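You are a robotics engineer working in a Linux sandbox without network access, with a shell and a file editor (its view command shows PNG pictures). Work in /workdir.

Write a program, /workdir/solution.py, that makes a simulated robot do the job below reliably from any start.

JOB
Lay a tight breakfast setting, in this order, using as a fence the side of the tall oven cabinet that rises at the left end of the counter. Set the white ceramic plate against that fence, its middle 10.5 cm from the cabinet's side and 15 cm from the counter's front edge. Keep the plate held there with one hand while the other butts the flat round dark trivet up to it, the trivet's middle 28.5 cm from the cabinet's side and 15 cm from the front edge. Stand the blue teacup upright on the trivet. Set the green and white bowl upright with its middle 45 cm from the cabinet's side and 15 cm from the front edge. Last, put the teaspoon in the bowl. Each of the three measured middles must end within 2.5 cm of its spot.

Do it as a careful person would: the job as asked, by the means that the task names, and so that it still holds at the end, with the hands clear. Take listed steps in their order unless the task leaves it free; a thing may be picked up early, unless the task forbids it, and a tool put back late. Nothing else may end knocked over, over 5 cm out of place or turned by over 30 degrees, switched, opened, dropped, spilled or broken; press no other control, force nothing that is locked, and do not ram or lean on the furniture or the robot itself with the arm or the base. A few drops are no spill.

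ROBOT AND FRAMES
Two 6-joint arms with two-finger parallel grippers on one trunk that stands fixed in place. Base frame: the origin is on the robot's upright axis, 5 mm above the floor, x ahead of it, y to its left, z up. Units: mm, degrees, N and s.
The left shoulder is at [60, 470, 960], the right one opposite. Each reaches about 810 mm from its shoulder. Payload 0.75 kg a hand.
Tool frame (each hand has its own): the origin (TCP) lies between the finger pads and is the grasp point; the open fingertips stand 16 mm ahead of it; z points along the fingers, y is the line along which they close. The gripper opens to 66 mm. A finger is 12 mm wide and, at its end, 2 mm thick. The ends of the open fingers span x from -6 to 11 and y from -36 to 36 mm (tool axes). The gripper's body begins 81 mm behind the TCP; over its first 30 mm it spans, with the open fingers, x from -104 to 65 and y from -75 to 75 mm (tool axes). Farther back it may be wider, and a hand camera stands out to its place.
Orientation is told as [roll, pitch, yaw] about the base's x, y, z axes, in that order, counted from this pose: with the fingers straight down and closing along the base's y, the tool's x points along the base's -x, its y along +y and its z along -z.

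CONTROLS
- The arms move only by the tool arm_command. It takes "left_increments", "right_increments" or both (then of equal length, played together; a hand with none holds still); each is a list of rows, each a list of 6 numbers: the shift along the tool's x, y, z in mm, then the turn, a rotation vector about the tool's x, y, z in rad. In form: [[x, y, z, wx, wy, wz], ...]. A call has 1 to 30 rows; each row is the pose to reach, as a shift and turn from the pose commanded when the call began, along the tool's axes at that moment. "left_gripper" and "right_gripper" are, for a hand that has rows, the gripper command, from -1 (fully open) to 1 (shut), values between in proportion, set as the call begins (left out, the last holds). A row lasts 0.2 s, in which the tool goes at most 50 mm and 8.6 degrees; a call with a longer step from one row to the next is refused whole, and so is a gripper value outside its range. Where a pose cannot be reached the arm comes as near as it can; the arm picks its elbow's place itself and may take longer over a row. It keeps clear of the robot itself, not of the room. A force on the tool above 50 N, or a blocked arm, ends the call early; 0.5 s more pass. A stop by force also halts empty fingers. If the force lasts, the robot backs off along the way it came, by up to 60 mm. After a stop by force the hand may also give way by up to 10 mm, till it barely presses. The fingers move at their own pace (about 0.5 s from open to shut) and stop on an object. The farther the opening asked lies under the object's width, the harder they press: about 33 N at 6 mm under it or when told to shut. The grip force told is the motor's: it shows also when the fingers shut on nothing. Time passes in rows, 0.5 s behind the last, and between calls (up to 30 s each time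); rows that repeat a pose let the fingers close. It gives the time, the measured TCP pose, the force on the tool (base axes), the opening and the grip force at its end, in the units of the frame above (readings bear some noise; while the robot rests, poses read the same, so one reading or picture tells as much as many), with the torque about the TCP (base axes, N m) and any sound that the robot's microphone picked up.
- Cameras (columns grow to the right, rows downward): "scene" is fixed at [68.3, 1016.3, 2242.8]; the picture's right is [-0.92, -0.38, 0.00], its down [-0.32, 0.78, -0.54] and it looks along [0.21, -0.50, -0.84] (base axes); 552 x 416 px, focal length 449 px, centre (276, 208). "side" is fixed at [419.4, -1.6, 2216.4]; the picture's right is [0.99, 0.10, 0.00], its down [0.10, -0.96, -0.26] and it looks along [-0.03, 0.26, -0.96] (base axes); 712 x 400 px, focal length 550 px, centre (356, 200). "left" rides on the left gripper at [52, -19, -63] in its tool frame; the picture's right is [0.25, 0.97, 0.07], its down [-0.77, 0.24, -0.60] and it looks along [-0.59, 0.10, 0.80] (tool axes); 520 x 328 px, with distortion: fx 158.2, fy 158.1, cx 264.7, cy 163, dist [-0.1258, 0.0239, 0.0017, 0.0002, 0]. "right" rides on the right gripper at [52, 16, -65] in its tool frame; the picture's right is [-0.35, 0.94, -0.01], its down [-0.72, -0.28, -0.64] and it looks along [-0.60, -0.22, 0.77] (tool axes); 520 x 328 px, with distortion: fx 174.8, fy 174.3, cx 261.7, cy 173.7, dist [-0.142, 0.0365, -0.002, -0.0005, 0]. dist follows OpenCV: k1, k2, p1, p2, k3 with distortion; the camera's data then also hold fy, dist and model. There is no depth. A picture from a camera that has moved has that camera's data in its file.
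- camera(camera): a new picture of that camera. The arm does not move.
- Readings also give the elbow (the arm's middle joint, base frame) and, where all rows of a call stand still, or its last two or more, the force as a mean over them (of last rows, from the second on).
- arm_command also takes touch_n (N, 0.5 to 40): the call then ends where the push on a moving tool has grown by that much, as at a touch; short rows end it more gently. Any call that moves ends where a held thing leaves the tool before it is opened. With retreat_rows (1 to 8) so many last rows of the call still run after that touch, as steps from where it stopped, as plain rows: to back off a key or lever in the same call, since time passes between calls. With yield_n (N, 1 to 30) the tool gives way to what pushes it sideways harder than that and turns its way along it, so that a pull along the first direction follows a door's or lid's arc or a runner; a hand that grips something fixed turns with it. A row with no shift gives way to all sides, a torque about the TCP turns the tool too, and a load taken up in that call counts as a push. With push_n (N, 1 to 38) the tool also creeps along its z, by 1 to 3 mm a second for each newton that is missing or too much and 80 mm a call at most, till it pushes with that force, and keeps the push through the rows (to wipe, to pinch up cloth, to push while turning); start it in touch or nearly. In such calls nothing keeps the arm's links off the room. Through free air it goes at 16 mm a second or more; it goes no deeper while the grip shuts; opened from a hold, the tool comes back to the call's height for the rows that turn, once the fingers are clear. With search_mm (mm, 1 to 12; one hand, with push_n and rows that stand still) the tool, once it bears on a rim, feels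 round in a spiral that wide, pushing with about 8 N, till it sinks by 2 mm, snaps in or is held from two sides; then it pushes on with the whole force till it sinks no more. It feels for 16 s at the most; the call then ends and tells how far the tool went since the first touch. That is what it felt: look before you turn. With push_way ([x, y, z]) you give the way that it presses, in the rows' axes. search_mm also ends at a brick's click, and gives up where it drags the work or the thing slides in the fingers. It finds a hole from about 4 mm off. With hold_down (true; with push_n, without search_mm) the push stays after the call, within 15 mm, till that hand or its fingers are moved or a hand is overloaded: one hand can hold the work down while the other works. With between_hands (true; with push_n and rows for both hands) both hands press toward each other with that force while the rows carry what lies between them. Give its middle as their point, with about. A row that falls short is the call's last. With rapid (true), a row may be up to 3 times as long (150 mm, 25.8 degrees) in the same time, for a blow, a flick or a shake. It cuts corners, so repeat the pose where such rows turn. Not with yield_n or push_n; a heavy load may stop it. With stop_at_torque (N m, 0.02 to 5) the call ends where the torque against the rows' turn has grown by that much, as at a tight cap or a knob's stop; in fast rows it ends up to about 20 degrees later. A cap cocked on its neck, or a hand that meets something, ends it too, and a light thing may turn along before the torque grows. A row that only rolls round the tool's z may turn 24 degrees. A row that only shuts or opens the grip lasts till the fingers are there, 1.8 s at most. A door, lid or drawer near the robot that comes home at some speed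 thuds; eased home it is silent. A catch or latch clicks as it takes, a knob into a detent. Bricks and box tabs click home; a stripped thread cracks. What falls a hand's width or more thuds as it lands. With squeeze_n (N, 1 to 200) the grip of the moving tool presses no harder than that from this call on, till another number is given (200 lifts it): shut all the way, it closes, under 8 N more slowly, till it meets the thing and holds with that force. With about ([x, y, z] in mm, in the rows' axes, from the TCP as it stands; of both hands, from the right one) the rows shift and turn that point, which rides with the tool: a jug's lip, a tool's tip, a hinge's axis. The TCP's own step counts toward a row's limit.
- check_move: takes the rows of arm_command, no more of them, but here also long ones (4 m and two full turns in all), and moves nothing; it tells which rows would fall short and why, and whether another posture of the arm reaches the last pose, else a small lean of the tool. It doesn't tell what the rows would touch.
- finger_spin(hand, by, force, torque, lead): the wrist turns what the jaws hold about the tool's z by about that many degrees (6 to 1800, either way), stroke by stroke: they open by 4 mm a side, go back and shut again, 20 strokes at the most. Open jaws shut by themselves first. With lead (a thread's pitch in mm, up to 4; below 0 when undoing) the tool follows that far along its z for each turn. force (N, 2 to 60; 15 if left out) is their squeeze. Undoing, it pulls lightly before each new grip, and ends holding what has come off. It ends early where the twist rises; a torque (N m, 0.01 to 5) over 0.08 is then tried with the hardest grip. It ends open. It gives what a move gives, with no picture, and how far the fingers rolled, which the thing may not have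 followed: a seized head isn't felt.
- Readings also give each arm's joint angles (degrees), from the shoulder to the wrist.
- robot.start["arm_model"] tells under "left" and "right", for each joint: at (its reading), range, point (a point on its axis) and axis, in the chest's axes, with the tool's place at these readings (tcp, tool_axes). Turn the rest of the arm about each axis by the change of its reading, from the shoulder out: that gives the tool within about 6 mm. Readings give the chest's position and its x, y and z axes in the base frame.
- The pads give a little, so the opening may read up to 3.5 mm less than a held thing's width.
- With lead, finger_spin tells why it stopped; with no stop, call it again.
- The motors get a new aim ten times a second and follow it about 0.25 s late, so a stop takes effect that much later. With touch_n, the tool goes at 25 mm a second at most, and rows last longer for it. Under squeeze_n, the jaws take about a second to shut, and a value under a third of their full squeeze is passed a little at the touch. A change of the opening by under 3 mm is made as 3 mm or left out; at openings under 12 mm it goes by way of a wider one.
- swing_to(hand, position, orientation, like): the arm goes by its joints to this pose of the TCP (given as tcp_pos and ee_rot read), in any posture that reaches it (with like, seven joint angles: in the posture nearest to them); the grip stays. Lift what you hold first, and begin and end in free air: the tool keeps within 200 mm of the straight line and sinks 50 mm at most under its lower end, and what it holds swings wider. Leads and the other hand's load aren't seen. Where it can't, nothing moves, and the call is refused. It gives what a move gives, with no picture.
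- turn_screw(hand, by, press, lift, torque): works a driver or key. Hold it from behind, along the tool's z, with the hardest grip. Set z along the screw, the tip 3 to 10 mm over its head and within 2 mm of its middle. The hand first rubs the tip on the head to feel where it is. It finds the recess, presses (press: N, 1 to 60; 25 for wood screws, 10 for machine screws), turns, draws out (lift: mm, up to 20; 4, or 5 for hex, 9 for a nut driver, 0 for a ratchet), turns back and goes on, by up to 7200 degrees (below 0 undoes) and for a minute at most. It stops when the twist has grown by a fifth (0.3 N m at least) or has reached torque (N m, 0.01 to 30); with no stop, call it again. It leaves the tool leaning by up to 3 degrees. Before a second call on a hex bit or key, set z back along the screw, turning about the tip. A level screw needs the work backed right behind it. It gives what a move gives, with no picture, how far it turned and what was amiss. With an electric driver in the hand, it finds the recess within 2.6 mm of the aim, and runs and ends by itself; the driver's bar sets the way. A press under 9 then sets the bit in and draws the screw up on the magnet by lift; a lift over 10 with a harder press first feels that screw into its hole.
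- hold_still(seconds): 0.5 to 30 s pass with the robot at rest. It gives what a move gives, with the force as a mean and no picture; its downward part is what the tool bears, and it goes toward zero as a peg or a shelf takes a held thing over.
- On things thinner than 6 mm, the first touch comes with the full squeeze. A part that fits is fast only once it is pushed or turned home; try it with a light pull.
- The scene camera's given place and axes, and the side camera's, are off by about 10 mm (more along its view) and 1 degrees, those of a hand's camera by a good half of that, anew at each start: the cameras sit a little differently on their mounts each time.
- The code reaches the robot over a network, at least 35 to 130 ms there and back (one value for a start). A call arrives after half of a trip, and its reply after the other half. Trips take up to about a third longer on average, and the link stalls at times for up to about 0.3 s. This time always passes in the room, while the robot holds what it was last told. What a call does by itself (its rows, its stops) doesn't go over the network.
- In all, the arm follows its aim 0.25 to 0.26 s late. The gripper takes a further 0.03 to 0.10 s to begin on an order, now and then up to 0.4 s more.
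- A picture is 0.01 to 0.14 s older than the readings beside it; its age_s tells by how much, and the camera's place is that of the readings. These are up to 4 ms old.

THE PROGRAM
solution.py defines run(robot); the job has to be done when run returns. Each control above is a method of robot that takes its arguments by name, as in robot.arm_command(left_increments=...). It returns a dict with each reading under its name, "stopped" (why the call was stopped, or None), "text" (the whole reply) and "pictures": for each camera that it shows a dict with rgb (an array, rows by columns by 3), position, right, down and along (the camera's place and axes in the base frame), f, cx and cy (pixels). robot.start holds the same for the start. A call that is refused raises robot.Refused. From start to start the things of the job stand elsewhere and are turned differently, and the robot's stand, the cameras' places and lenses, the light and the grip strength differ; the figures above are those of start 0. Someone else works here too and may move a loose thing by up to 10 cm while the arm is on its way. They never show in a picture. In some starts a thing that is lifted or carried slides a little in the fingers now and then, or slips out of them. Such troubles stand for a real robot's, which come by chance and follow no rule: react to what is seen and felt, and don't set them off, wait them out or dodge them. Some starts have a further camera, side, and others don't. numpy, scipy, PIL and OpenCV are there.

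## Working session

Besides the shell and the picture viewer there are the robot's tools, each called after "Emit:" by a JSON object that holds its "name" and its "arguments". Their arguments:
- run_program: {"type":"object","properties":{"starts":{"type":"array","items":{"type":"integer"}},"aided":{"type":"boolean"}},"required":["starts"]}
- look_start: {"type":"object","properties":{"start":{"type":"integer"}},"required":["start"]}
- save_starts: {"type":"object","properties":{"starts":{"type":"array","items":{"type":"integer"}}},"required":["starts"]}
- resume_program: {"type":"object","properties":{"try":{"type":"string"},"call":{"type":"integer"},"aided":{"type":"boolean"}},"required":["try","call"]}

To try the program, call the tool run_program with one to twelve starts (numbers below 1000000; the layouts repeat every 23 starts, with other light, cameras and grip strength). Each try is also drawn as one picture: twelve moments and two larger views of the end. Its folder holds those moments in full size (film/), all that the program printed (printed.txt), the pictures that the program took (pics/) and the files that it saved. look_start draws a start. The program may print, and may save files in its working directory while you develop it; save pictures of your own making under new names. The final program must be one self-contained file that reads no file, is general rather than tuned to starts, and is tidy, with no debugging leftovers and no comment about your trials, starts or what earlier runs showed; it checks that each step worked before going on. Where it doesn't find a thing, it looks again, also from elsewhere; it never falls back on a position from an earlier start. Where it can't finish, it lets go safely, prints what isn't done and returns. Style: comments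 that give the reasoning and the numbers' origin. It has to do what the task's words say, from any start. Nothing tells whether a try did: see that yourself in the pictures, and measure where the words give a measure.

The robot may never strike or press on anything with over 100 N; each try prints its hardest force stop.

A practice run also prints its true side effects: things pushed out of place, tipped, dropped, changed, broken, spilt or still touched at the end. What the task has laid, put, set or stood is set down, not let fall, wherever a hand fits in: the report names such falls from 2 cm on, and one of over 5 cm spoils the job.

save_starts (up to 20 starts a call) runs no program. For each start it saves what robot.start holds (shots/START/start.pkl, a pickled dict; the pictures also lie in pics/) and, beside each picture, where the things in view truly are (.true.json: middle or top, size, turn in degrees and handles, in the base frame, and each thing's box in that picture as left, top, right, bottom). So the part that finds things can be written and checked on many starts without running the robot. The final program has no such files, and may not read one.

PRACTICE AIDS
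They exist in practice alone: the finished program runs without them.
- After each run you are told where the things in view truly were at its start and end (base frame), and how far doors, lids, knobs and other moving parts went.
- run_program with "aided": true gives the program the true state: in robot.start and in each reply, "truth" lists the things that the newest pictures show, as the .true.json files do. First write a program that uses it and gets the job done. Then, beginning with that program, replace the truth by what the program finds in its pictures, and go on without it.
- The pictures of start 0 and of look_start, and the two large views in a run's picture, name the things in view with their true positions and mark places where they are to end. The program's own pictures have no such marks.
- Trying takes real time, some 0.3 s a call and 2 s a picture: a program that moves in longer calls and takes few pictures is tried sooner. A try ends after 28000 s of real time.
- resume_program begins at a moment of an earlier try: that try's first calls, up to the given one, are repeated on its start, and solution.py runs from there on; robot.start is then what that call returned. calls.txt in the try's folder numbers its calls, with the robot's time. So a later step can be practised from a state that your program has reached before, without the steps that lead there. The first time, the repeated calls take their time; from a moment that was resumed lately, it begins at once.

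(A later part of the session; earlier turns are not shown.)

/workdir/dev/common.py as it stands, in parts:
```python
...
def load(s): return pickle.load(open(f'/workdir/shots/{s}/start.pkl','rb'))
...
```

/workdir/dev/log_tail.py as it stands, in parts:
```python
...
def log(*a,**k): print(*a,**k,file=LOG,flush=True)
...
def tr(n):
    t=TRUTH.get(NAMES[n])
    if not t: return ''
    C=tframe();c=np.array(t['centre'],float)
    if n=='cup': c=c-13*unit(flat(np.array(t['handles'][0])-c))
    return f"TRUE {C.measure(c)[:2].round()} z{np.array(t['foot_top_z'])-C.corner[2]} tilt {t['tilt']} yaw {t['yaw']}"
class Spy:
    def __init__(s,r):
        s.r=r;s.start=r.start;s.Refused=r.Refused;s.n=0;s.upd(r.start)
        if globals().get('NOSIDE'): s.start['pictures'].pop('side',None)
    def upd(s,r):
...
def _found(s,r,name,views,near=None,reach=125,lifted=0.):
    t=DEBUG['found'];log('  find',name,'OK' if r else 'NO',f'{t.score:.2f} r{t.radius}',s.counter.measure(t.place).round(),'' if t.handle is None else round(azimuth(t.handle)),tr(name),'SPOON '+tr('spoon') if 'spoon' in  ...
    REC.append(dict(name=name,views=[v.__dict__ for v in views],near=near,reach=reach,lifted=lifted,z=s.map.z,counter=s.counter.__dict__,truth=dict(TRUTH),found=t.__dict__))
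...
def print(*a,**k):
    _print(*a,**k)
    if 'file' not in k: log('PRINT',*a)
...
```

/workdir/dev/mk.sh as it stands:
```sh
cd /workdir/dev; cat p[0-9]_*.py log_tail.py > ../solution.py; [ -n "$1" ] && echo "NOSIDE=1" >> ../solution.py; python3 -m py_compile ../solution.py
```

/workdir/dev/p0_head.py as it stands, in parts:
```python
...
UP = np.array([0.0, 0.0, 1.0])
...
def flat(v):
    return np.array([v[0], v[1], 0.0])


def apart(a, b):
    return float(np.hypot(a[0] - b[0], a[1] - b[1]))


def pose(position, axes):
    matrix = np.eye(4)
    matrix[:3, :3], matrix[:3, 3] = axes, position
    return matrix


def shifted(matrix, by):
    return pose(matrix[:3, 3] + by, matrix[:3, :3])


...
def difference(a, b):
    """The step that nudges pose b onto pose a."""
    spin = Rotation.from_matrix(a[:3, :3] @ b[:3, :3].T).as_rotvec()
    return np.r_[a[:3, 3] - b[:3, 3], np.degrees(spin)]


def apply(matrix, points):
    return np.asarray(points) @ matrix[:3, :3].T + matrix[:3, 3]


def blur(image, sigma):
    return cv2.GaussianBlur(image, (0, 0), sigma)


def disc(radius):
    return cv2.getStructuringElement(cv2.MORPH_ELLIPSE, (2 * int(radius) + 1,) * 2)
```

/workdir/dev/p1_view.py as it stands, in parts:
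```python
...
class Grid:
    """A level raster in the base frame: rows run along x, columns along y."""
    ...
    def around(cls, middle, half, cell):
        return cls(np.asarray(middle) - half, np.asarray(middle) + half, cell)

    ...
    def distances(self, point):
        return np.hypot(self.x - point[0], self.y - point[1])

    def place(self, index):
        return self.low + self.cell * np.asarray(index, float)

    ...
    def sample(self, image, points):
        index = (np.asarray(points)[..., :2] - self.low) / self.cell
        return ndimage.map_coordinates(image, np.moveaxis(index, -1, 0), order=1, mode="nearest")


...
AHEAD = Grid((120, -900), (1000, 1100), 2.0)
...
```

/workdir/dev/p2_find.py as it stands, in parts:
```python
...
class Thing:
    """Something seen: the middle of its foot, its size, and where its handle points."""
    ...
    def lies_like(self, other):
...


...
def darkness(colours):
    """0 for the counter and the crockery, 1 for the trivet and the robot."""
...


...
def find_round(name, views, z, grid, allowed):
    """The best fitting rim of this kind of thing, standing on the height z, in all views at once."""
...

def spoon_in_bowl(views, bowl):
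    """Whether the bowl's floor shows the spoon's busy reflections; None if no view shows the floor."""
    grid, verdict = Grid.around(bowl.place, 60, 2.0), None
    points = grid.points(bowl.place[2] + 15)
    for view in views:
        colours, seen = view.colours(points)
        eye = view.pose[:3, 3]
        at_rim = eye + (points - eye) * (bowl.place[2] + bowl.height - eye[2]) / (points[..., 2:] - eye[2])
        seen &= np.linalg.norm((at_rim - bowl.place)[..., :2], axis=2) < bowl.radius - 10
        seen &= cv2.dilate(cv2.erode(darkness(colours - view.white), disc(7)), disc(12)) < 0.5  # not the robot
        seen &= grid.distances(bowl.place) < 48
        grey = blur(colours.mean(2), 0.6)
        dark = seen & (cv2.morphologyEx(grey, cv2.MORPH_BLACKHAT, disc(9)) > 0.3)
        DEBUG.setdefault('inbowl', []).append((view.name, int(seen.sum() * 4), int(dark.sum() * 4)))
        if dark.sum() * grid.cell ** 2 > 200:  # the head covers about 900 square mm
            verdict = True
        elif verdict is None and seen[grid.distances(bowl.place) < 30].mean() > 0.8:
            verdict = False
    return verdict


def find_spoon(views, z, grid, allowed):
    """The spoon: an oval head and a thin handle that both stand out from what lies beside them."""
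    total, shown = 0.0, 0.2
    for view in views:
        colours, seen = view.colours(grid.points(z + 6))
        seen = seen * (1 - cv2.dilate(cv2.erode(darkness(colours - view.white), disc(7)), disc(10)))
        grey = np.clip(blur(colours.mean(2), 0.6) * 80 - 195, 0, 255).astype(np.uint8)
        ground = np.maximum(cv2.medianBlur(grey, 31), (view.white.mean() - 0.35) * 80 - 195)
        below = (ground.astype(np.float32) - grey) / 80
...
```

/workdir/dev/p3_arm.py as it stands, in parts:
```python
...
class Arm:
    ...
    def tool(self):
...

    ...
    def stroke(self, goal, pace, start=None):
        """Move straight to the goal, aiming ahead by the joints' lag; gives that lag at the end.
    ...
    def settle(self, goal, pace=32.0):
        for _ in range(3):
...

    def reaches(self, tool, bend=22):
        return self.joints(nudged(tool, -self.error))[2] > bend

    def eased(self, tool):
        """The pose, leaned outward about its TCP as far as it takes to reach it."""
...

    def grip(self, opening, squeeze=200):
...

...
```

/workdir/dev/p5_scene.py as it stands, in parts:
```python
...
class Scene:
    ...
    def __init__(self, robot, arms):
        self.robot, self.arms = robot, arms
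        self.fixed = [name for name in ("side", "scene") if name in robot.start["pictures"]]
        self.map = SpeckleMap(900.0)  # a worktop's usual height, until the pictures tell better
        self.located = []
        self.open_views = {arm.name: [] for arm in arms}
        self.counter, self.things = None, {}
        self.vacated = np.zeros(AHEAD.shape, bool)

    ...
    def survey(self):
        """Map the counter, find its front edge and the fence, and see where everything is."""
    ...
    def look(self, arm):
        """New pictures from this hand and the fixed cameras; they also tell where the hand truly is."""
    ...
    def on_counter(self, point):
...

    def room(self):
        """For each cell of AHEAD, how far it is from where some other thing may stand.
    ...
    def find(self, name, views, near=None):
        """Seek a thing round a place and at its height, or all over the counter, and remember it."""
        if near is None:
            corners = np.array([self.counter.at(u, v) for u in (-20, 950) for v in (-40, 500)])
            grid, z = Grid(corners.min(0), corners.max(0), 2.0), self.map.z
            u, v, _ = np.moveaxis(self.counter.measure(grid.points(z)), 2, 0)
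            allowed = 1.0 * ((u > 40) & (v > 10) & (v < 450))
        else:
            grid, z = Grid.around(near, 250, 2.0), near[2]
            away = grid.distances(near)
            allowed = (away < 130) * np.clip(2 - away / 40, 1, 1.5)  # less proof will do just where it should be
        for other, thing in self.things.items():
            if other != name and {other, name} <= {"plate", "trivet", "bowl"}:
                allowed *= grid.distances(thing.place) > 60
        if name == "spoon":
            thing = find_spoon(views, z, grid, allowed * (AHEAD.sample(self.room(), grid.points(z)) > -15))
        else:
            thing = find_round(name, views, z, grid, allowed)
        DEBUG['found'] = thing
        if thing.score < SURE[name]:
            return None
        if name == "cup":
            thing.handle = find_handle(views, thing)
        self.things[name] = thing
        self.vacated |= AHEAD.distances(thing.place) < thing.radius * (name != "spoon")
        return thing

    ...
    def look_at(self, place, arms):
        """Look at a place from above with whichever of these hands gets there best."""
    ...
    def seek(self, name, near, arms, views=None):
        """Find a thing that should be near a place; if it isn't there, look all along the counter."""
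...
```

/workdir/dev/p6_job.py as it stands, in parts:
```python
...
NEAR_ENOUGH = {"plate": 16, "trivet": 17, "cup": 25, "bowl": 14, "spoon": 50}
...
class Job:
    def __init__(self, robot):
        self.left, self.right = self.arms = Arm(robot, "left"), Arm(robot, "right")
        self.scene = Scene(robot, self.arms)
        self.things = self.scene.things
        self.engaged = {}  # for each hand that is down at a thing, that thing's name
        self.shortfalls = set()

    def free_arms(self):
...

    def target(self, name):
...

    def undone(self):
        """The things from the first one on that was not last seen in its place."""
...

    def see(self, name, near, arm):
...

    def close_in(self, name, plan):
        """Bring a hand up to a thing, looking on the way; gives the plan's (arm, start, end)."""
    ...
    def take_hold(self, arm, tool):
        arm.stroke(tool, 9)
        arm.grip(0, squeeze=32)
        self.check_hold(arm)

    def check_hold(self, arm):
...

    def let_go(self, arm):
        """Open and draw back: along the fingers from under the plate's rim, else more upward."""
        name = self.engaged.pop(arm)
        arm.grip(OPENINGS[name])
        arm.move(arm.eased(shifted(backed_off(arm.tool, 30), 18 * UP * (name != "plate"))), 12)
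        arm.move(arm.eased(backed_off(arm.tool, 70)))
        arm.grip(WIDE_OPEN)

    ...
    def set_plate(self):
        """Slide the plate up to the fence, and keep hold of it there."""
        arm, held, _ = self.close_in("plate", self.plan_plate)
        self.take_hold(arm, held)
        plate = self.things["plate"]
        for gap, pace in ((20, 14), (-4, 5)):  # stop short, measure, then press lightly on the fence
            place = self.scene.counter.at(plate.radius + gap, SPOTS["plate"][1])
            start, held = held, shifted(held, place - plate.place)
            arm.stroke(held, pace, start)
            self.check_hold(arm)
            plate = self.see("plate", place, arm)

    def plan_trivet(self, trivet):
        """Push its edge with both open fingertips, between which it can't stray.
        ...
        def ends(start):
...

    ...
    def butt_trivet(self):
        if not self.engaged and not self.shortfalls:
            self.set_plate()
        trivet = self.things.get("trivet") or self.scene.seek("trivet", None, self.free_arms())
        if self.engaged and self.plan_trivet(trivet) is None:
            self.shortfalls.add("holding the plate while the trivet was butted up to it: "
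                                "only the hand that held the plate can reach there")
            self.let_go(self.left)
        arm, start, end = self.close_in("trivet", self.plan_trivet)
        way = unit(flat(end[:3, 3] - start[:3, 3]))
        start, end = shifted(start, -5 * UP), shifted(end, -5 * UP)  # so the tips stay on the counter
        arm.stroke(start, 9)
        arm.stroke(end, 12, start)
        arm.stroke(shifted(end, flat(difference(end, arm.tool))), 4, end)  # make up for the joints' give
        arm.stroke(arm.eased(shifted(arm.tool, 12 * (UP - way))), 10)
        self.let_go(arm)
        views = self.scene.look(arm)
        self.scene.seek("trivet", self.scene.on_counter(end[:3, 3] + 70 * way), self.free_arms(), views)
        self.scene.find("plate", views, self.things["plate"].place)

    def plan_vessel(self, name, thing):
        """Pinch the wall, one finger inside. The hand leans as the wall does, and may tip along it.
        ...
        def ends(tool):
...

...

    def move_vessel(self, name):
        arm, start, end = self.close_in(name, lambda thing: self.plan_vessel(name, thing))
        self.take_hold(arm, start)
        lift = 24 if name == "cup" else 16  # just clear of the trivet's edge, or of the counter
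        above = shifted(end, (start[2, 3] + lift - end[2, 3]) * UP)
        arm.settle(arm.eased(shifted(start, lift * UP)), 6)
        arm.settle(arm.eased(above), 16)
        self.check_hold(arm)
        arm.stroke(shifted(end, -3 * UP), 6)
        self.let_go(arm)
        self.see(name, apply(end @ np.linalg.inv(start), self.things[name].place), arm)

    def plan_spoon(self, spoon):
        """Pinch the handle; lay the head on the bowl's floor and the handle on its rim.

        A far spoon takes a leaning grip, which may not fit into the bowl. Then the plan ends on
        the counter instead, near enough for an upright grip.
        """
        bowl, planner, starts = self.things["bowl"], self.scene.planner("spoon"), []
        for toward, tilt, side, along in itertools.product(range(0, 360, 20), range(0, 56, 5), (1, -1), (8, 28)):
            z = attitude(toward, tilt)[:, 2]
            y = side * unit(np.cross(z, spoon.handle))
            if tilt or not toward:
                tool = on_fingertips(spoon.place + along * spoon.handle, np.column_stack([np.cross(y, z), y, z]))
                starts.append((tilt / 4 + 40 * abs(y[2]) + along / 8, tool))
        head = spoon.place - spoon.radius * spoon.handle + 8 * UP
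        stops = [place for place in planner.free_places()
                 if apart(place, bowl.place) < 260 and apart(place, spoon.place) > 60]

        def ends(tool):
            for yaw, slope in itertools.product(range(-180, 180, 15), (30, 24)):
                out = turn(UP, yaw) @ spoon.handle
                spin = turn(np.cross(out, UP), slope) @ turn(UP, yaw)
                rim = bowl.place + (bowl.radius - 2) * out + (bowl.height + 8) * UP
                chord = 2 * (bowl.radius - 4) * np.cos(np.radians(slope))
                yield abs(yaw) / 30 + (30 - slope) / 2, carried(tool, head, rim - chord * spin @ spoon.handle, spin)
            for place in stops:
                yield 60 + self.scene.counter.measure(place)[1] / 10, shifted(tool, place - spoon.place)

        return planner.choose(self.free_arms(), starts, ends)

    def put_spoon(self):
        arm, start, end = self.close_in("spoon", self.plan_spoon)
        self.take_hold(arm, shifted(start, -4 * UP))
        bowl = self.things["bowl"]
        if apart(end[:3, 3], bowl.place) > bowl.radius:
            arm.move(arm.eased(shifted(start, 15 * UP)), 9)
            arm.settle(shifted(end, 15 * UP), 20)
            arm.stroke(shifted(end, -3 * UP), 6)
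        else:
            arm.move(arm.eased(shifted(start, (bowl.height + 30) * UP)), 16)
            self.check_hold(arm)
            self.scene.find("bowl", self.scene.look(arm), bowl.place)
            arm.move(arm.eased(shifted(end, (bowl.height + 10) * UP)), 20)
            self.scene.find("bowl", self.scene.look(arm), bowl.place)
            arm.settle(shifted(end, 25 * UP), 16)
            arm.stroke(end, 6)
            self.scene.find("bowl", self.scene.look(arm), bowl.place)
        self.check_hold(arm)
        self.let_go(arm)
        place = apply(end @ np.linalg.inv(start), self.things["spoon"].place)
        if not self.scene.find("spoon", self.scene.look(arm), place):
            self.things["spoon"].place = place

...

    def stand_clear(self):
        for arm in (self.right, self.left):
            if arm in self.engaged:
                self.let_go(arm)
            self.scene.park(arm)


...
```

```bash
cd /workdir/dev; python3 - <<'E'
from common import *
print([s for s in range(40) if 'side' not in load(s)['pictures']])
s=open('p2_find.py').read()
a=s.index('def spoon_in_bowl');b=s.index('def find_spoon')
s=s[:a]+'''def spoon_in_bowl(view, bowl):
    """Whether the bowl's smooth floor shows the dark reflections of the spoon's head."""
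    grid, eye = Grid.around(bowl.place, 90, 2.0), view.pose[:3, 3]
    points = grid.points(bowl.place[2] + 15)
    colours, seen = view.colours(points)
    at_rim = eye + (points - eye) * (bowl.place[2] + bowl.height - eye[2]) / (points[..., 2:] - eye[2])
    seen &= np.linalg.norm((at_rim - bowl.place)[..., :2], axis=2) < bowl.radius - 10
    seen &= cv2.dilate(cv2.erode(darkness(colours - view.white), disc(7)), disc(14)) < 0.5  # not the robot
    seen &= grid.distances(bowl.place) < 48
    dark = cv2.morphologyEx(blur(colours.mean(2), 0.6), cv2.MORPH_BLACKHAT, disc(9)) > 0.3
    return (seen & dark).sum() * grid.cell ** 2 > 600  # the head covers about 1000 square mm


'''+s[b:]
open('p2_find.py','w').write(s)

s=open('p3_arm.py').read()
s=s.replace('''    def reaches(''','''    def press(self, goal, pace, start=None):
        """A stroke that may meet resistance: what the soft joints leave undone is asked for once more."""
        self.stroke(goal, pace, start)
        missing = difference(goal, self.tool)[:3]
        if np.linalg.norm(missing) > 4:
            self.stroke(shifted(goal, missing.clip(-10, 10)), 4, goal)

    def reaches(''')
open('p3_arm.py','w').write(s)

s=open('p5_scene.py').read()
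s=s.replace('''        if name == "spoon":
            thing = find_spoon(views, z, grid, allowed * (AHEAD.sample(self.room(), grid.points(z)) > -15))
        else:
            thing = find_round(name, views, z, grid, allowed)
''','''        bowl = self.things.get("bowl")
        if name != "spoon":
            thing = find_round(name, views, z, grid, allowed)
        elif bowl and near is not None and apart(near, bowl.place) < 100 and any(spoon_in_bowl(v, bowl) for v in views):
            thing = Thing(bowl.place, 0.0, 0.0, 1.0)
        else:  # where a jar stands, its label can look like a spoon
            thing = find_spoon(views, self.map.z, grid, allowed * (AHEAD.sample(self.room(), grid.points(z)) > -15))
''')
open('p5_scene.py','w').write(s)

s=open('p6_job.py').read()
s=s.replace('''        self.shortfalls = set()
''','''        self.holder = None  # the hand that is holding the plate against the fence
        self.shortfalls = set()
''')
s=s.replace('''        arm.stroke(tool, 9)
        arm.grip(0''','''        arm.press(tool, 9)
        arm.grip(0''')
s=s.replace('''        name = self.engaged.pop(arm)
''','''        name = self.engaged.pop(arm)
        self.holder = None if arm is self.holder else self.holder
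''')
s=s.replace('''            plate = self.see("plate", place, arm)
''','''            plate = self.see("plate", place, arm)
        self.holder = arm
''')
s=s.replace("if not self.engaged and not self.shortfalls:","if not self.holder and not self.shortfalls:").replace("if self.engaged and self.plan_trivet","if self.holder and self.plan_trivet")
s=s.replace('''        arm.stroke(end, 12, start)
        arm.stroke(shifted(end, flat(difference(end, arm.tool))), 4, end)  # make up for the joints' give
''','''        arm.press(end, 12, start)
''').replace("        arm.stroke(start, 9)\n","        arm.press(start, 9)\n")
a=s.index('    def move_vessel');b=s.index('    def plan_spoon');s=s[:a]+s[b:]
s=s.replace("starts.append((tilt / 4 + 40 * abs(y[2]) + along / 8, tool))","starts.append((tilt / 4 + 40 * abs(y[2]) + along / 8, tool))")
s=s.replace("(30, 24)):","(32, 26)):").replace("(30 - slope)","(32 - slope)").replace("(bowl.height + 8)","(bowl.height + 9)")
a=s.index('    def put_spoon');b=s.index('    def stand_clear')
s=s[:a]+'''    def carry(self, name):
        """Pick up the cup, the bowl or the spoon, and set it down where the plan ends."""
        plan = self.plan_spoon if name == "spoon" else lambda thing: self.plan_vessel(name, thing)
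        arm, start, end = self.close_in(name, plan)
        self.take_hold(arm, shifted(start, -4 * UP * (name == "spoon")))  # that one is pinched off the counter
        # It goes no higher than it must, so that it can't fall far: just over what it is bound for.
        base = {"cup": "trivet", "spoon": "bowl"}.get(name) if end[2, 3] > start[2, 3] + 1 else None
        lift = {None: 16, "trivet": 24, "bowl": self.things["bowl"].height + 45}[base]
        over_start, over_end = (arm.eased(shifted(tool, (start[2, 3] + lift - tool[2, 3]) * UP)) for tool in (start, end))
        arm.settle(over_start, 12)
        self.check_hold(arm)
        arm.settle(over_end, 20)
        if base:
            planned = self.things[base]
            if not (self.scene.find(base, self.scene.look(arm), planned.place) or planned).lies_like(planned):
                arm.settle(over_start, 20)
                end = start
        self.check_hold(arm)
        arm.press(shifted(end, -3 * UP), 9)
        self.let_go(arm)
        self.see(name, apply(end @ np.linalg.inv(start), self.things[name].place), arm)

    def inspect(self):
        """Look at the whole setting once more."""
        views = self.scene.look_at(self.target("trivet"), self.free_arms())
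        for name in NEAR_ENOUGH:
            self.scene.seek(name, self.things[name].place, self.free_arms(), views)

    def recover(self):
        """Take off any hand that a setback left at a thing, and see where that thing is now."""
        for arm, name in list(self.engaged.items()):
            if arm is not self.holder:
                near = self.scene.on_counter(arm.tool[:3, 3])
                self.let_go(arm)
                self.see(name, near, arm)

    def step(self, name):
        if self.holder and name != "trivet":
            self.let_go(self.holder)
        if name == "plate":
            self.set_plate()
        elif name == "trivet":
            self.butt_trivet()
        else:
            self.carry(name)

    def work(self):
        """Always take the first step whose thing isn't seen in its place."""
        self.scene.survey()
        for _ in range(18):  # five steps, and a dozen to spare for detours and setbacks
            try:
                self.recover()
                if not self.undone():
                    self.inspect()
                if not self.undone():
                    return
                self.step(self.undone()[0])
            except Setback as setback:
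                print(f"Setback: {setback}.")

'''+s[b:]
open('p6_job.py','w').write(s)
s=open('log_tail.py').read()
s=s.replace("'SPOON '+tr('spoon') if 'spoon' in JOB[0].engaged.values() else ''","*['HELD '+tr(n) for n in JOB[0].engaged.values() if n in('cup','spoon')]")
s=s.replace("if globals().get('NOSIDE'):","if globals().get('NOSIDE') and int(r.start['left_tcp_pos'][2]*10)%2:log('PRINT noside');")
open('log_tail.py','w').write(s)
E
sh mk.sh 1
```

```text
[]
```

Emit:
{"name": "run_program", "arguments": {"starts": [12,3,4,7,8,15,18,5], "aided": true}}

```text
start 12: the program ran to its end; ended at 519 s after 439 calls; force stops 17, the hardest at 50 N; side effects: none; picture: runs/015_start12/film.png
truly, at the start (base frame, mm): side plate middle [465.0, -51.0, 930.0], turned -96.0 degrees; back counter top [560.0, -101.0, 920.0], turned -96.0 degrees; round trivet middle [370.0, -250.0, 925.0], turned 82.0 degrees; teacup middle [636.0, -155.0, 951.0], turned 33.0 degrees; cereal bowl middle [363.0, -457.0, 952.0], turned 6.0 degrees; teaspoon middle [590.0, -317.0, 927.0], turned -18.0 degrees; microwave door middle [421.0, 744.0, 1314.0], turned to 0.0 degrees (shut 0.0, open 95.0); oven temperature dial middle [354.0, 389.0, 948.0], turned to 0.0 degrees (shut 0.0, open 280.0); tissue box middle [351.0, -642.0, 996.0], turned -89.0 degrees; lid middle [647.0, -449.0, 1038.0], turned -115.0 degrees; honey jar middle [647.0, -449.0, 981.0], turned -115.0 degrees
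truly, at the end (base frame, mm): side plate middle [487.0, 153.0, 930.0], turned -97.0 degrees; back counter top [560.0, -101.0, 920.0], turned -96.0 degrees; round trivet middle [370.0, -250.0, 925.0], turned 82.0 degrees; teacup middle [636.0, -155.0, 951.0], turned 33.0 degrees; cereal bowl middle [363.0, -457.0, 952.0], turned 6.0 degrees; teaspoon middle [590.0, -317.0, 927.0], turned -18.0 degrees; microwave start button middle [371.0, 420.0, 1246.0], slid to -0.0 (shut 0.0, open 2.0); oven temperature dial middle [354.0, 389.0, 948.0], turned to 0.0 degrees (shut 0.0, open 280.0); microwave stop button middle [378.0, 480.0, 1246.0], slid to -0.0 (shut 0.0, open 2.0)
truly, parts that move: microwave door turns from 0 (shut) to 95 (open) degrees: 0 at the start, 0 to 0 on the way, 0 at the end; oven temperature dial turns from 0 (shut) to 280 (open) degrees: 0 at the start, 0 to 0 on the way, 0 at the end; second back drawer slides from 0 (shut) to 380 (open) mm: 0 at the start, 0 to 0 on the way, 0 at the end; first back drawer slides from 0 (shut) to 380 (open) mm: 0 at the start, 0 to 0 on the way, 0 at the end; microwave start button slides from 0 (shut) to 2 (open) mm: -0 at the start, -0 to -0 on the way, -0 at the end; microwave stop button slides from 0 (shut) to 2 (open) mm: -0 at the start, -0 to -0 on the way, -0 at the end
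 right arm was stopped: stopped in row 6 (right hand): the force on the tool passed its limit at 50 N (the readings are from after the stop); the commanded pose is now the measured one.
Setback: the right arm was stopped: stopped in row 6 (right hand): the force on the tool passed its limit at 50 N (the readings are from after the stop); the commanded pose is now the measured one.
Setback: the right arm was stopped: stopped in row 6 (right hand): the force on the tool passed its limit at 50 N (the readings are from after the stop); the commanded pose is now the measured one.
Setback: the right arm was stopped: stopped in row 6 (right hand): the force on the tool passed its limit at 50 N (the readings are from after the stop); the commanded pose is now the measured one.
Setback: the right arm was stopped: stopped in row 7 (right hand): the force on the tool passed its limit at 50 N (the readings are from after the stop); the commanded pose is now the measured one.
Setback: the right arm was stopped: stopped in row 6 (right hand): the force on the tool passed its limit at 50 N (the readings are from after the stop); the commanded pose is now the measured one.
Setback: the right arm was stopped: stopped in row 7 (right hand): the force on the tool passed its limit at 50 N (the readings are from after the stop); the commanded pose is now the measured one.
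Setback: the right arm was stopped: stopped in row 6 (right hand): the force on the tool passed its limit at 50 N (the readings are from after the stop); the commanded pose is now the measured one.
Setback: the right arm was stopped: stopped in row 7 (right hand): the force on the tool passed its limit at 50 N (the readings are from after the stop); the commanded pose is now the measured one.
Setback: the right arm was stopped: stopped in row 6 (right hand): the force on the tool passed its limit at 50 N (the readings are from after the stop); the commanded pose is now the measured one.
Setback: the right arm was stopped: stopped in row 6 (right hand): the force on the tool passed its limit at 50 N (the readings are from after the stop); the commanded pose is now the measured one.
Setback: the right arm was stopped: stopped in row 7 (right hand): the force on the tool passed its limit at 50 N (the readings are from after the stop); the commanded pose is now the measured one.
Not done: putting the trivet in its place; putting the cup in its place; putting the bowl in its place; putting the spoon in its place.

start 3: the program ran to its end; ended at 854 s after 672 calls; force stops 0; side effects: none; picture: runs/015_start3/film.png
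truly, at the start (base frame, mm): side plate middle [462.0, 35.0, 917.0], turned -95.0 degrees; back counter top [559.0, -13.0, 907.0], turned -95.0 degrees; round trivet middle [397.0, -148.0, 911.0], turned -95.0 degrees; teacup middle [624.0, -58.0, 938.0], turned 58.0 degrees; cereal bowl middle [351.0, -408.0, 941.0], turned 77.0 degrees; teaspoon middle [588.0, -182.0, 914.0], turned -130.0 degrees; microwave stop button middle [362.0, 562.0, 1233.0], slid to -0.0 (shut 0.0, open 2.0); microwave door middle [398.0, 828.0, 1300.0], turned to 0.0 degrees (shut 0.0, open 95.0); oven temperature dial middle [340.0, 471.0, 935.0], turned to 0.0 degrees (shut 0.0, open 280.0); lid middle [655.0, -375.0, 1032.0], turned -35.0 degrees
truly, at the end (base frame, mm): side plate middle [491.0, 234.0, 917.0], turned -165.0 degrees; back counter top [559.0, -13.0, 907.0], turned -95.0 degrees; round trivet middle [465.0, 66.0, 911.0], turned -93.0 degrees; teacup middle [472.0, 77.0, 948.0], turned 63.0 degrees; cereal bowl middle [443.0, -130.0, 941.0], turned 70.0 degrees; teaspoon middle [461.0, -108.0, 954.0], turned -128.0 degrees; oven temperature dial middle [340.0, 471.0, 935.0], turned to 0.0 degrees (shut 0.0, open 280.0)
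truly, parts that move: microwave stop button slides from 0 (shut) to 2 (open) mm: -0 at the start, -0 to -0 on the way, -0 at the end; microwave door turns from 0 (shut) to 95 (open) degrees: 0 at the start, 0 to 0 on the way, 0 at the end; oven temperature dial turns from 0 (shut) to 280 (open) degrees: 0 at the start, 0 to 0 on the way, 0 at the end; second back drawer slides from 0 (shut) to 380 (open) mm: 0 at the start, 0 to 0 on the way, 0 at the end; first back drawer slides from 0 (shut) to 380 (open) mm: 68.8 at the start, 68.8 to 68.8 on the way, 68.8 at the end; microwave timer dial turns from 0 (shut) to 300 (open) degrees: 0 at the start, 0 to 0 on the way, 0 at the end
Not done: holding the plate while the trivet was butted up to it: only the hand that held the plate can reach there.

start 4: the program ran to its end; ended at 499 s after 385 calls; force stops 17, the hardest at 75 N; side effects: none; picture: runs/015_start4/film.png
truly, at the start (base frame, mm): side plate middle [490.0, 63.0, 918.0], turned -84.0 degrees; back counter top [594.0, 34.0, 908.0], turned -84.0 degrees; round trivet middle [461.0, -129.0, 913.0], turned -84.0 degrees; teacup middle [611.0, -80.0, 939.0], turned -104.0 degrees; cereal bowl middle [477.0, -329.0, 940.0], turned -81.0 degrees; teaspoon middle [657.0, -257.0, 915.0], turned -158.0 degrees; oven temperature dial middle [288.0, 468.0, 936.0], turned to 0.0 degrees (shut 0.0, open 280.0)
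truly, at the end (base frame, mm): side plate middle [466.0, 266.0, 918.0], turned -87.0 degrees; back counter top [594.0, 34.0, 908.0], turned -84.0 degrees; round trivet middle [466.0, -109.0, 913.0], turned -74.0 degrees; teacup middle [611.0, -80.0, 939.0], turned -104.0 degrees; cereal bowl middle [477.0, -329.0, 940.0], turned -81.0 degrees; teaspoon middle [657.0, -257.0, 915.0], turned -158.0 degrees; oven temperature dial middle [288.0, 468.0, 936.0], turned to 0.0 degrees (shut 0.0, open 280.0)
truly, parts that move: oven temperature dial turns from 0 (shut) to 280 (open) degrees: 0 at the start, 0 to 0 on the way, 0 at the end; second back drawer slides from 0 (shut) to 380 (open) mm: 0 at the start, 0 to 0 on the way, 0 at the end; first back drawer slides from 0 (shut) to 380 (open) mm: 0 at the start, 0 to 0 on the way, 0 at the end
ight arm was stopped: stopped in row 5 (right hand): the force on the tool passed its limit at 50 N (the readings are from after the stop); the commanded pose is now the measured one.
Setback: the right arm was stopped: stopped in row 5 (right hand): the force on the tool passed its limit at 50 N (the readings are from after the stop); the commanded pose is now the measured one.
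Setback: the right arm was stopped: stopped in row 6 (right hand): the force on the tool passed its limit at 50 N (the readings are from after the stop); the commanded pose is now the measured one.
Setback: the right arm was stopped: stopped in row 6 (right hand): the force on the tool passed its limit at 50 N (the readings are from after the stop); the commanded pose is now the measured one.
Setback: the right arm was stopped: stopped in row 5 (right hand): the force on the tool passed its limit at 51 N (the readings are from after the stop); the commanded pose is now the measured one.
Setback: the right arm was stopped: stopped in row 6 (right hand): the force on the tool passed its limit at 50 N (the readings are from after the stop); the commanded pose is now the measured one.
Setback: the right arm was stopped: stopped in row 6 (right hand): the force on the tool passed its limit at 50 N (the readings are from after the stop); the commanded pose is now the measured one.
Setback: the right arm was stopped: stopped in row 10 (right hand): the force on the tool passed its limit at 50 N (the readings are from after the stop); the commanded pose is now the measured one.
Setback: the right arm was stopped: stopped in row 4 (right hand): the force on the tool passed its limit at 50 N (the readings are from after the stop); the commanded pose is now the measured one.
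Setback: the right arm was stopped: stopped in row 11 (right hand): the force on the tool passed its limit at 62 N (the readings are from after the stop); the commanded pose is now the measured one.
Setback: the right arm was stopped: stopped in row 6 (right hand): the force on the tool passed its limit at 75 N (the readings are from after the stop); the commanded pose is now the measured one.
Setback: the right arm was stopped: stopped in row 6 (right hand): the force on the tool passed its limit at 54 N (the readings are from after the stop); the commanded pose is now the measured one.
Not done: putting the trivet in its place; putting the cup in its place; putting the bowl in its place; putting the spoon in its place.

start 7: the program ran to its end; ended at 457 s after 314 calls; force stops 1, the hardest at 50 N; side effects: none; picture: runs/015_start7/film.png
truly, at the start (base frame, mm): side plate middle [487.0, 180.0, 929.0], turned -90.0 degrees; back counter top [587.0, 140.0, 920.0], turned -90.0 degrees; round trivet middle [450.0, -32.0, 924.0], turned 90.0 degrees; teacup middle [657.0, 112.0, 950.0], turned -113.0 degrees; cereal bowl middle [460.0, -291.0, 954.0], turned -16.0 degrees; teaspoon middle [647.0, -167.0, 927.0], turned -150.0 degrees; tissue box middle [514.0, -450.0, 978.0], turned -81.0 degrees; lid middle [667.0, -260.0, 1047.0], turned -73.0 degrees
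truly, at the end (base frame, mm): side plate middle [483.0, 385.0, 929.0], turned -91.0 degrees; back counter top [587.0, 140.0, 920.0], turned -90.0 degrees; round trivet middle [496.0, 189.0, 924.0], turned 74.0 degrees; teacup middle [489.0, 174.0, 961.0], turned -109.0 degrees; cereal bowl middle [483.0, 36.0, 954.0], turned 0.0 degrees; teaspoon middle [464.0, 57.0, 967.0], turned -66.0 degrees; tissue box middle [514.0, -450.0, 978.0], turned -81.0 degrees; oven temperature dial middle [329.0, 605.0, 947.0], turned to 0.0 degrees (shut 0.0, open 280.0)
truly, parts that move: oven temperature dial turns from 0 (shut) to 280 (open) degrees: 0 at the start, 0 to 0 on the way, 0 at the end; second back drawer slides from 0 (shut) to 380 (open) mm: 0 at the start, 0 to 0 on the way, 0 at the end; first back drawer slides from 0 (shut) to 380 (open) mm: 30.2 at the start, 30.2 to 30.2 on the way, 30.2 at the end
Setback: the right arm was stopped: stopped in row 9 (right hand): the force on the tool passed its limit at 50 N (the readings are from after the stop); the commanded pose is now the measured one.
Setback: the spoon is not between the fingers.
The setting is laid.

start 8: the program ran to its end; ended at 412 s after 273 calls; force stops 0; side effects: none; picture: runs/015_start8/film.png
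truly, at the start (base frame, mm): side plate middle [550.0, 97.0, 932.0], turned -97.0 degrees; back counter top [644.0, 45.0, 922.0], turned -97.0 degrees; round trivet middle [477.0, -83.0, 927.0], turned -97.0 degrees; teacup middle [677.0, -129.0, 953.0], turned -154.0 degrees; cereal bowl middle [463.0, -307.0, 957.0], turned -102.0 degrees; teaspoon middle [641.0, -235.0, 929.0], turned -160.0 degrees; oven temperature dial middle [445.0, 538.0, 950.0], turned to 0.0 degrees (shut 0.0, open 280.0); lid middle [691.0, -347.0, 1050.0], turned -88.0 degrees; tissue box middle [489.0, -497.0, 981.0], turned -108.0 degrees
truly, at the end (base frame, mm): side plate middle [576.0, 300.0, 932.0], turned -98.0 degrees; back counter top [644.0, 45.0, 922.0], turned -97.0 degrees; round trivet middle [559.0, 118.0, 927.0], turned -97.0 degrees; teacup middle [547.0, 97.0, 963.0], turned -145.0 degrees; cereal bowl middle [538.0, -54.0, 957.0], turned -84.0 degrees; teaspoon middle [560.0, -39.0, 970.0], turned -143.0 degrees; oven temperature dial middle [445.0, 538.0, 950.0], turned to 0.0 degrees (shut 0.0, open 280.0)
truly, parts that move: oven temperature dial turns from 0 (shut) to 280 (open) degrees: 0 at the start, 0 to 0 on the way, 0 at the end; second back drawer slides from 0 (shut) to 380 (open) mm: 0 at the start, 0 to 0 on the way, 0 at the end; first back drawer slides from 0 (shut) to 380 (open) mm: 0 at the start, 0 to 0 on the way, 0 at the end
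The setting is laid.

start 15: the program ran to its end; ended at 1331 s after 783 calls; force stops 5, the hardest at 53 N; side effects: none; picture: runs/015_start15/film.png
truly, at the start (base frame, mm): side plate middle [488.0, 36.0, 915.0], turned -86.0 degrees; back counter top [590.0, 3.0, 905.0], turned -86.0 degrees; round trivet middle [451.0, -154.0, 910.0], turned -86.0 degrees; teacup middle [665.0, -52.0, 936.0], turned 71.0 degrees; cereal bowl middle [441.0, -348.0, 939.0], turned 81.0 degrees; teaspoon middle [681.0, -201.0, 912.0], turned 140.0 degrees; oven temperature dial middle [300.0, 448.0, 933.0], turned to 0.0 degrees (shut 0.0, open 280.0); microwave timer dial middle [301.0, 512.0, 1306.0], turned to 0.0 degrees (shut 0.0, open 300.0); microwave door middle [303.0, 810.0, 1299.0], turned to 0.0 degrees (shut 0.0, open 95.0); oven light button middle [264.0, 1054.0, 919.0], slid to -0.0 (shut 0.0, open 2.0); lid middle [688.0, -368.0, 1016.0], turned -62.0 degrees
truly, at the end (base frame, mm): side plate middle [452.0, 239.0, 915.0], turned -87.0 degrees; back counter top [590.0, 3.0, 905.0], turned -86.0 degrees; round trivet middle [476.0, 82.0, 910.0], turned -83.0 degrees; teacup middle [484.0, 79.0, 946.0], turned 95.0 degrees; cereal bowl middle [491.0, -105.0, 939.0], turned 83.0 degrees; teaspoon middle [505.0, -125.0, 951.0], turned 118.0 degrees; oven temperature dial middle [300.0, 448.0, 933.0], turned to 0.0 degrees (shut 0.0, open 280.0); microwave timer dial middle [301.0, 512.0, 1306.0], turned to 0.0 degrees (shut 0.0, open 300.0)
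truly, parts that move: oven temperature dial turns from 0 (shut) to 280 (open) degrees: 0 at the start, 0 to 0 on the way, 0 at the end; microwave timer dial turns from 0 (shut) to 300 (open) degrees: 0 at the start, 0 to 0 on the way, 0 at the end; microwave door turns from 0 (shut) to 95 (open) degrees: 0 at the start, 0 to 0 on the way, 0 at the end; oven light button slides from 0 (shut) to 2 (open) mm: -0 at the start, -0 to -0 on the way, -0 at the end; second back drawer slides from 0 (shut) to 380 (open) mm: 0 at the start, 0 to 0 on the way, 0 at the end; first back drawer slides from 0 (shut) to 380 (open) mm: 63.9 at the start, 63.9 to 63.9 on the way, 63.9 at the end
Setback: the right arm was stopped: stopped in row 3 (right hand): the force on the tool passed its limit at 50 N (the readings are from after the stop); the commanded pose is now the measured one.
Setback: the right arm was stopped: stopped in row 4 (right hand): the force on the tool passed its limit at 50 N (the readings are from after the stop); the commanded pose is now the measured one.
Setback: the right arm was stopped: stopped in row 3 (right hand): the force on the tool passed its limit at 50 N (the readings are from after the stop); the commanded pose is now the measured one.
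Setback: the right arm was stopped: stopped in row 4 (right hand): the force on the tool passed its limit at 50 N (the readings are from after the stop); the commanded pose is now the measured one.
Setback: the trivet is nowhere to be seen.
Setback: the left arm was stopped: stopped in row 10 (left hand): the force on the tool passed its limit at 53 N (the readings are from after the stop); the commanded pose is now the measured one.
Setback: the trivet is nowhere to be seen.
Setback: the trivet is nowhere to be seen.
Setback: the trivet is nowhere to be seen.
Setback: the trivet is nowhere to be seen.
Setback: the trivet is nowhere to be seen.
Setback: the trivet is nowhere to be seen.
Setback: the trivet is nowhere to be seen.
Not done: holding the plate while the trivet was butted up to it: only the hand that held the plate can reach there; putting the trivet in its place; putting the cup in its place; putting the bowl in its place; putting the spoon in its place.

start 18: the program ran to its end; ended at 486 s after 365 calls; force stops 17, the hardest at 56 N; side effects: none; picture: runs/015_start18/film.png
truly, at the start (base frame, mm): side plate middle [514.0, 91.0, 918.0], turned -94.0 degrees; back counter top [611.0, 43.0, 908.0], turned -94.0 degrees; round trivet middle [451.0, -93.0, 913.0], turned -94.0 degrees; teacup middle [623.0, -109.0, 939.0], turned -101.0 degrees; cereal bowl middle [434.0, -379.0, 944.0], turned 173.0 degrees; teaspoon middle [621.0, -246.0, 916.0], turned -178.0 degrees; oven temperature dial middle [388.0, 526.0, 936.0], turned to 0.0 degrees (shut 0.0, open 280.0); lid middle [640.0, -332.0, 1034.0], turned -61.0 degrees; honey jar middle [640.0, -332.0, 973.0], turned -61.0 degrees; tissue box middle [458.0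, -547.0, 984.0], turned -94.0 degrees
truly, at the end (base frame, mm): side plate middle [525.0, 293.0, 918.0], turned -94.0 degrees; back counter top [611.0, 43.0, 908.0], turned -94.0 degrees; round trivet middle [455.0, -86.0, 913.0], turned -91.0 degrees; teacup middle [623.0, -109.0, 939.0], turned -101.0 degrees; cereal bowl middle [434.0, -379.0, 944.0], turned 173.0 degrees; teaspoon middle [621.0, -246.0, 916.0], turned -178.0 degrees; oven temperature dial middle [388.0, 526.0, 936.0], turned to 0.0 degrees (shut 0.0, open 280.0)
truly, parts that move: oven temperature dial turns from 0 (shut) to 280 (open) degrees: 0 at the start, 0 to 0 on the way, 0 at the end; second back drawer slides from 0 (shut) to 380 (open) mm: 0 at the start, 0 to 0 on the way, 0 at the end; first back drawer slides from 0 (shut) to 380 (open) mm: 0 at the start, 0 to 0 on the way, 0 at the end
right arm was stopped: stopped in row 6 (right hand): the force on the tool passed its limit at 51 N (the readings are from after the stop); the commanded pose is now the measured one.
Setback: the right arm was stopped: stopped in row 10 (right hand): the force on the tool passed its limit at 50 N (the readings are from after the stop); the commanded pose is now the measured one.
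Setback: the right arm was stopped: stopped in row 4 (right hand): the force on the tool passed its limit at 51 N (the readings are from after the stop); the commanded pose is now the measured one.
Setback: the right arm was stopped: stopped in row 4 (right hand): the force on the tool passed its limit at 53 N (the readings are from after the stop); the commanded pose is now the measured one.
Setback: the right arm was stopped: stopped in row 3 (right hand): the force on the tool passed its limit at 53 N (the readings are from after the stop); the commanded pose is now the measured one.
Setback: the right arm was stopped: stopped in row 6 (right hand): the force on the tool passed its limit at 52 N (the readings are from after the stop); the commanded pose is now the measured one.
Setback: the right arm was stopped: stopped in row 6 (right hand): the force on the tool passed its limit at 51 N (the readings are from after the stop); the commanded pose is now the measured one.
Setback: the right arm was stopped: stopped in row 6 (right hand): the force on the tool passed its limit at 50 N (the readings are from after the stop); the commanded pose is now the measured one.
Setback: the right arm was stopped: stopped in row 4 (right hand): the force on the tool passed its limit at 54 N (the readings are from after the stop); the commanded pose is now the measured one.
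Setback: the right arm was stopped: stopped in row 6 (right hand): the force on the tool passed its limit at 52 N (the readings are from after the stop); the commanded pose is now the measured one.
Setback: the right arm was stopped: stopped in row 4 (right hand): the force on the tool passed its limit at 52 N (the readings are from after the stop); the commanded pose is now the measured one.
Setback: the right arm was stopped: stopped in row 5 (right hand): the force on the tool passed its limit at 53 N (the readings are from after the stop); the commanded pose is now the measured one.
Not done: putting the trivet in its place; putting the cup in its place; putting the bowl in its place; putting the spoon in its place.

start 5: the program ran to its end; ended at 294 s after 180 calls; force stops 0; side effects: none; picture: runs/015_start5/film.png
truly, at the start (base frame, mm): side plate middle [418.0, 558.0, 934.0], turned -85.0 degrees; back counter top [523.0, 527.0, 924.0], turned -85.0 degrees; round trivet middle [385.0, 359.0, 928.0], turned -85.0 degrees; teacup middle [662.0, 473.0, 955.0], turned 115.0 degrees; cereal bowl middle [445.0, 95.0, 959.0], turned -11.0 degrees; teaspoon middle [581.0, 244.0, 931.0], turned -13.0 degrees
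truly, at the end (base frame, mm): side plate middle [395.0, 759.0, 934.0], turned -89.0 degrees; back counter top [523.0, 527.0, 924.0], turned -85.0 degrees; round trivet middle [415.0, 564.0, 928.0], turned -87.0 degrees; teacup middle [413.0, 573.0, 965.0], turned 105.0 degrees; cereal bowl middle [418.0, 402.0, 959.0], turned -25.0 degrees; teaspoon middle [392.0, 407.0, 972.0], turned -13.0 degrees; tissue box middle [502.0, -69.0, 1000.0], turned -90.0 degrees
truly, parts that move: second back drawer slides from 0 (shut) to 386 (open) mm: 66.6 at the start, 66.6 to 66.6 on the way, 66.6 at the end; first back drawer slides from 0 (shut) to 386 (open) mm: 0 at the start, 0 to 0 on the way, 0 at the end; oven temperature dial turns from 0 (shut) to 280 (open) degrees: 0 at the start, 0 to 0 on the way, 0 at the end; microwave start button slides from 0 (shut) to 2 (open) mm: -0 at the start, -0 to -0 on the way, -0 at the end; microwave stop button slides from 0 (shut) to 2 (open) mm: -0 at the start, -0 to -0 on the way, -0 at the end; microwave timer dial turns from 0 (shut) to 300 (open) degrees: 0 at the start, 0 to 0 on the way, 0 at the end
Setback: the plate is no longer seen where it was.
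Not done: holding the plate while the trivet was butted up to it: only the hand that held the plate can reach there.
```

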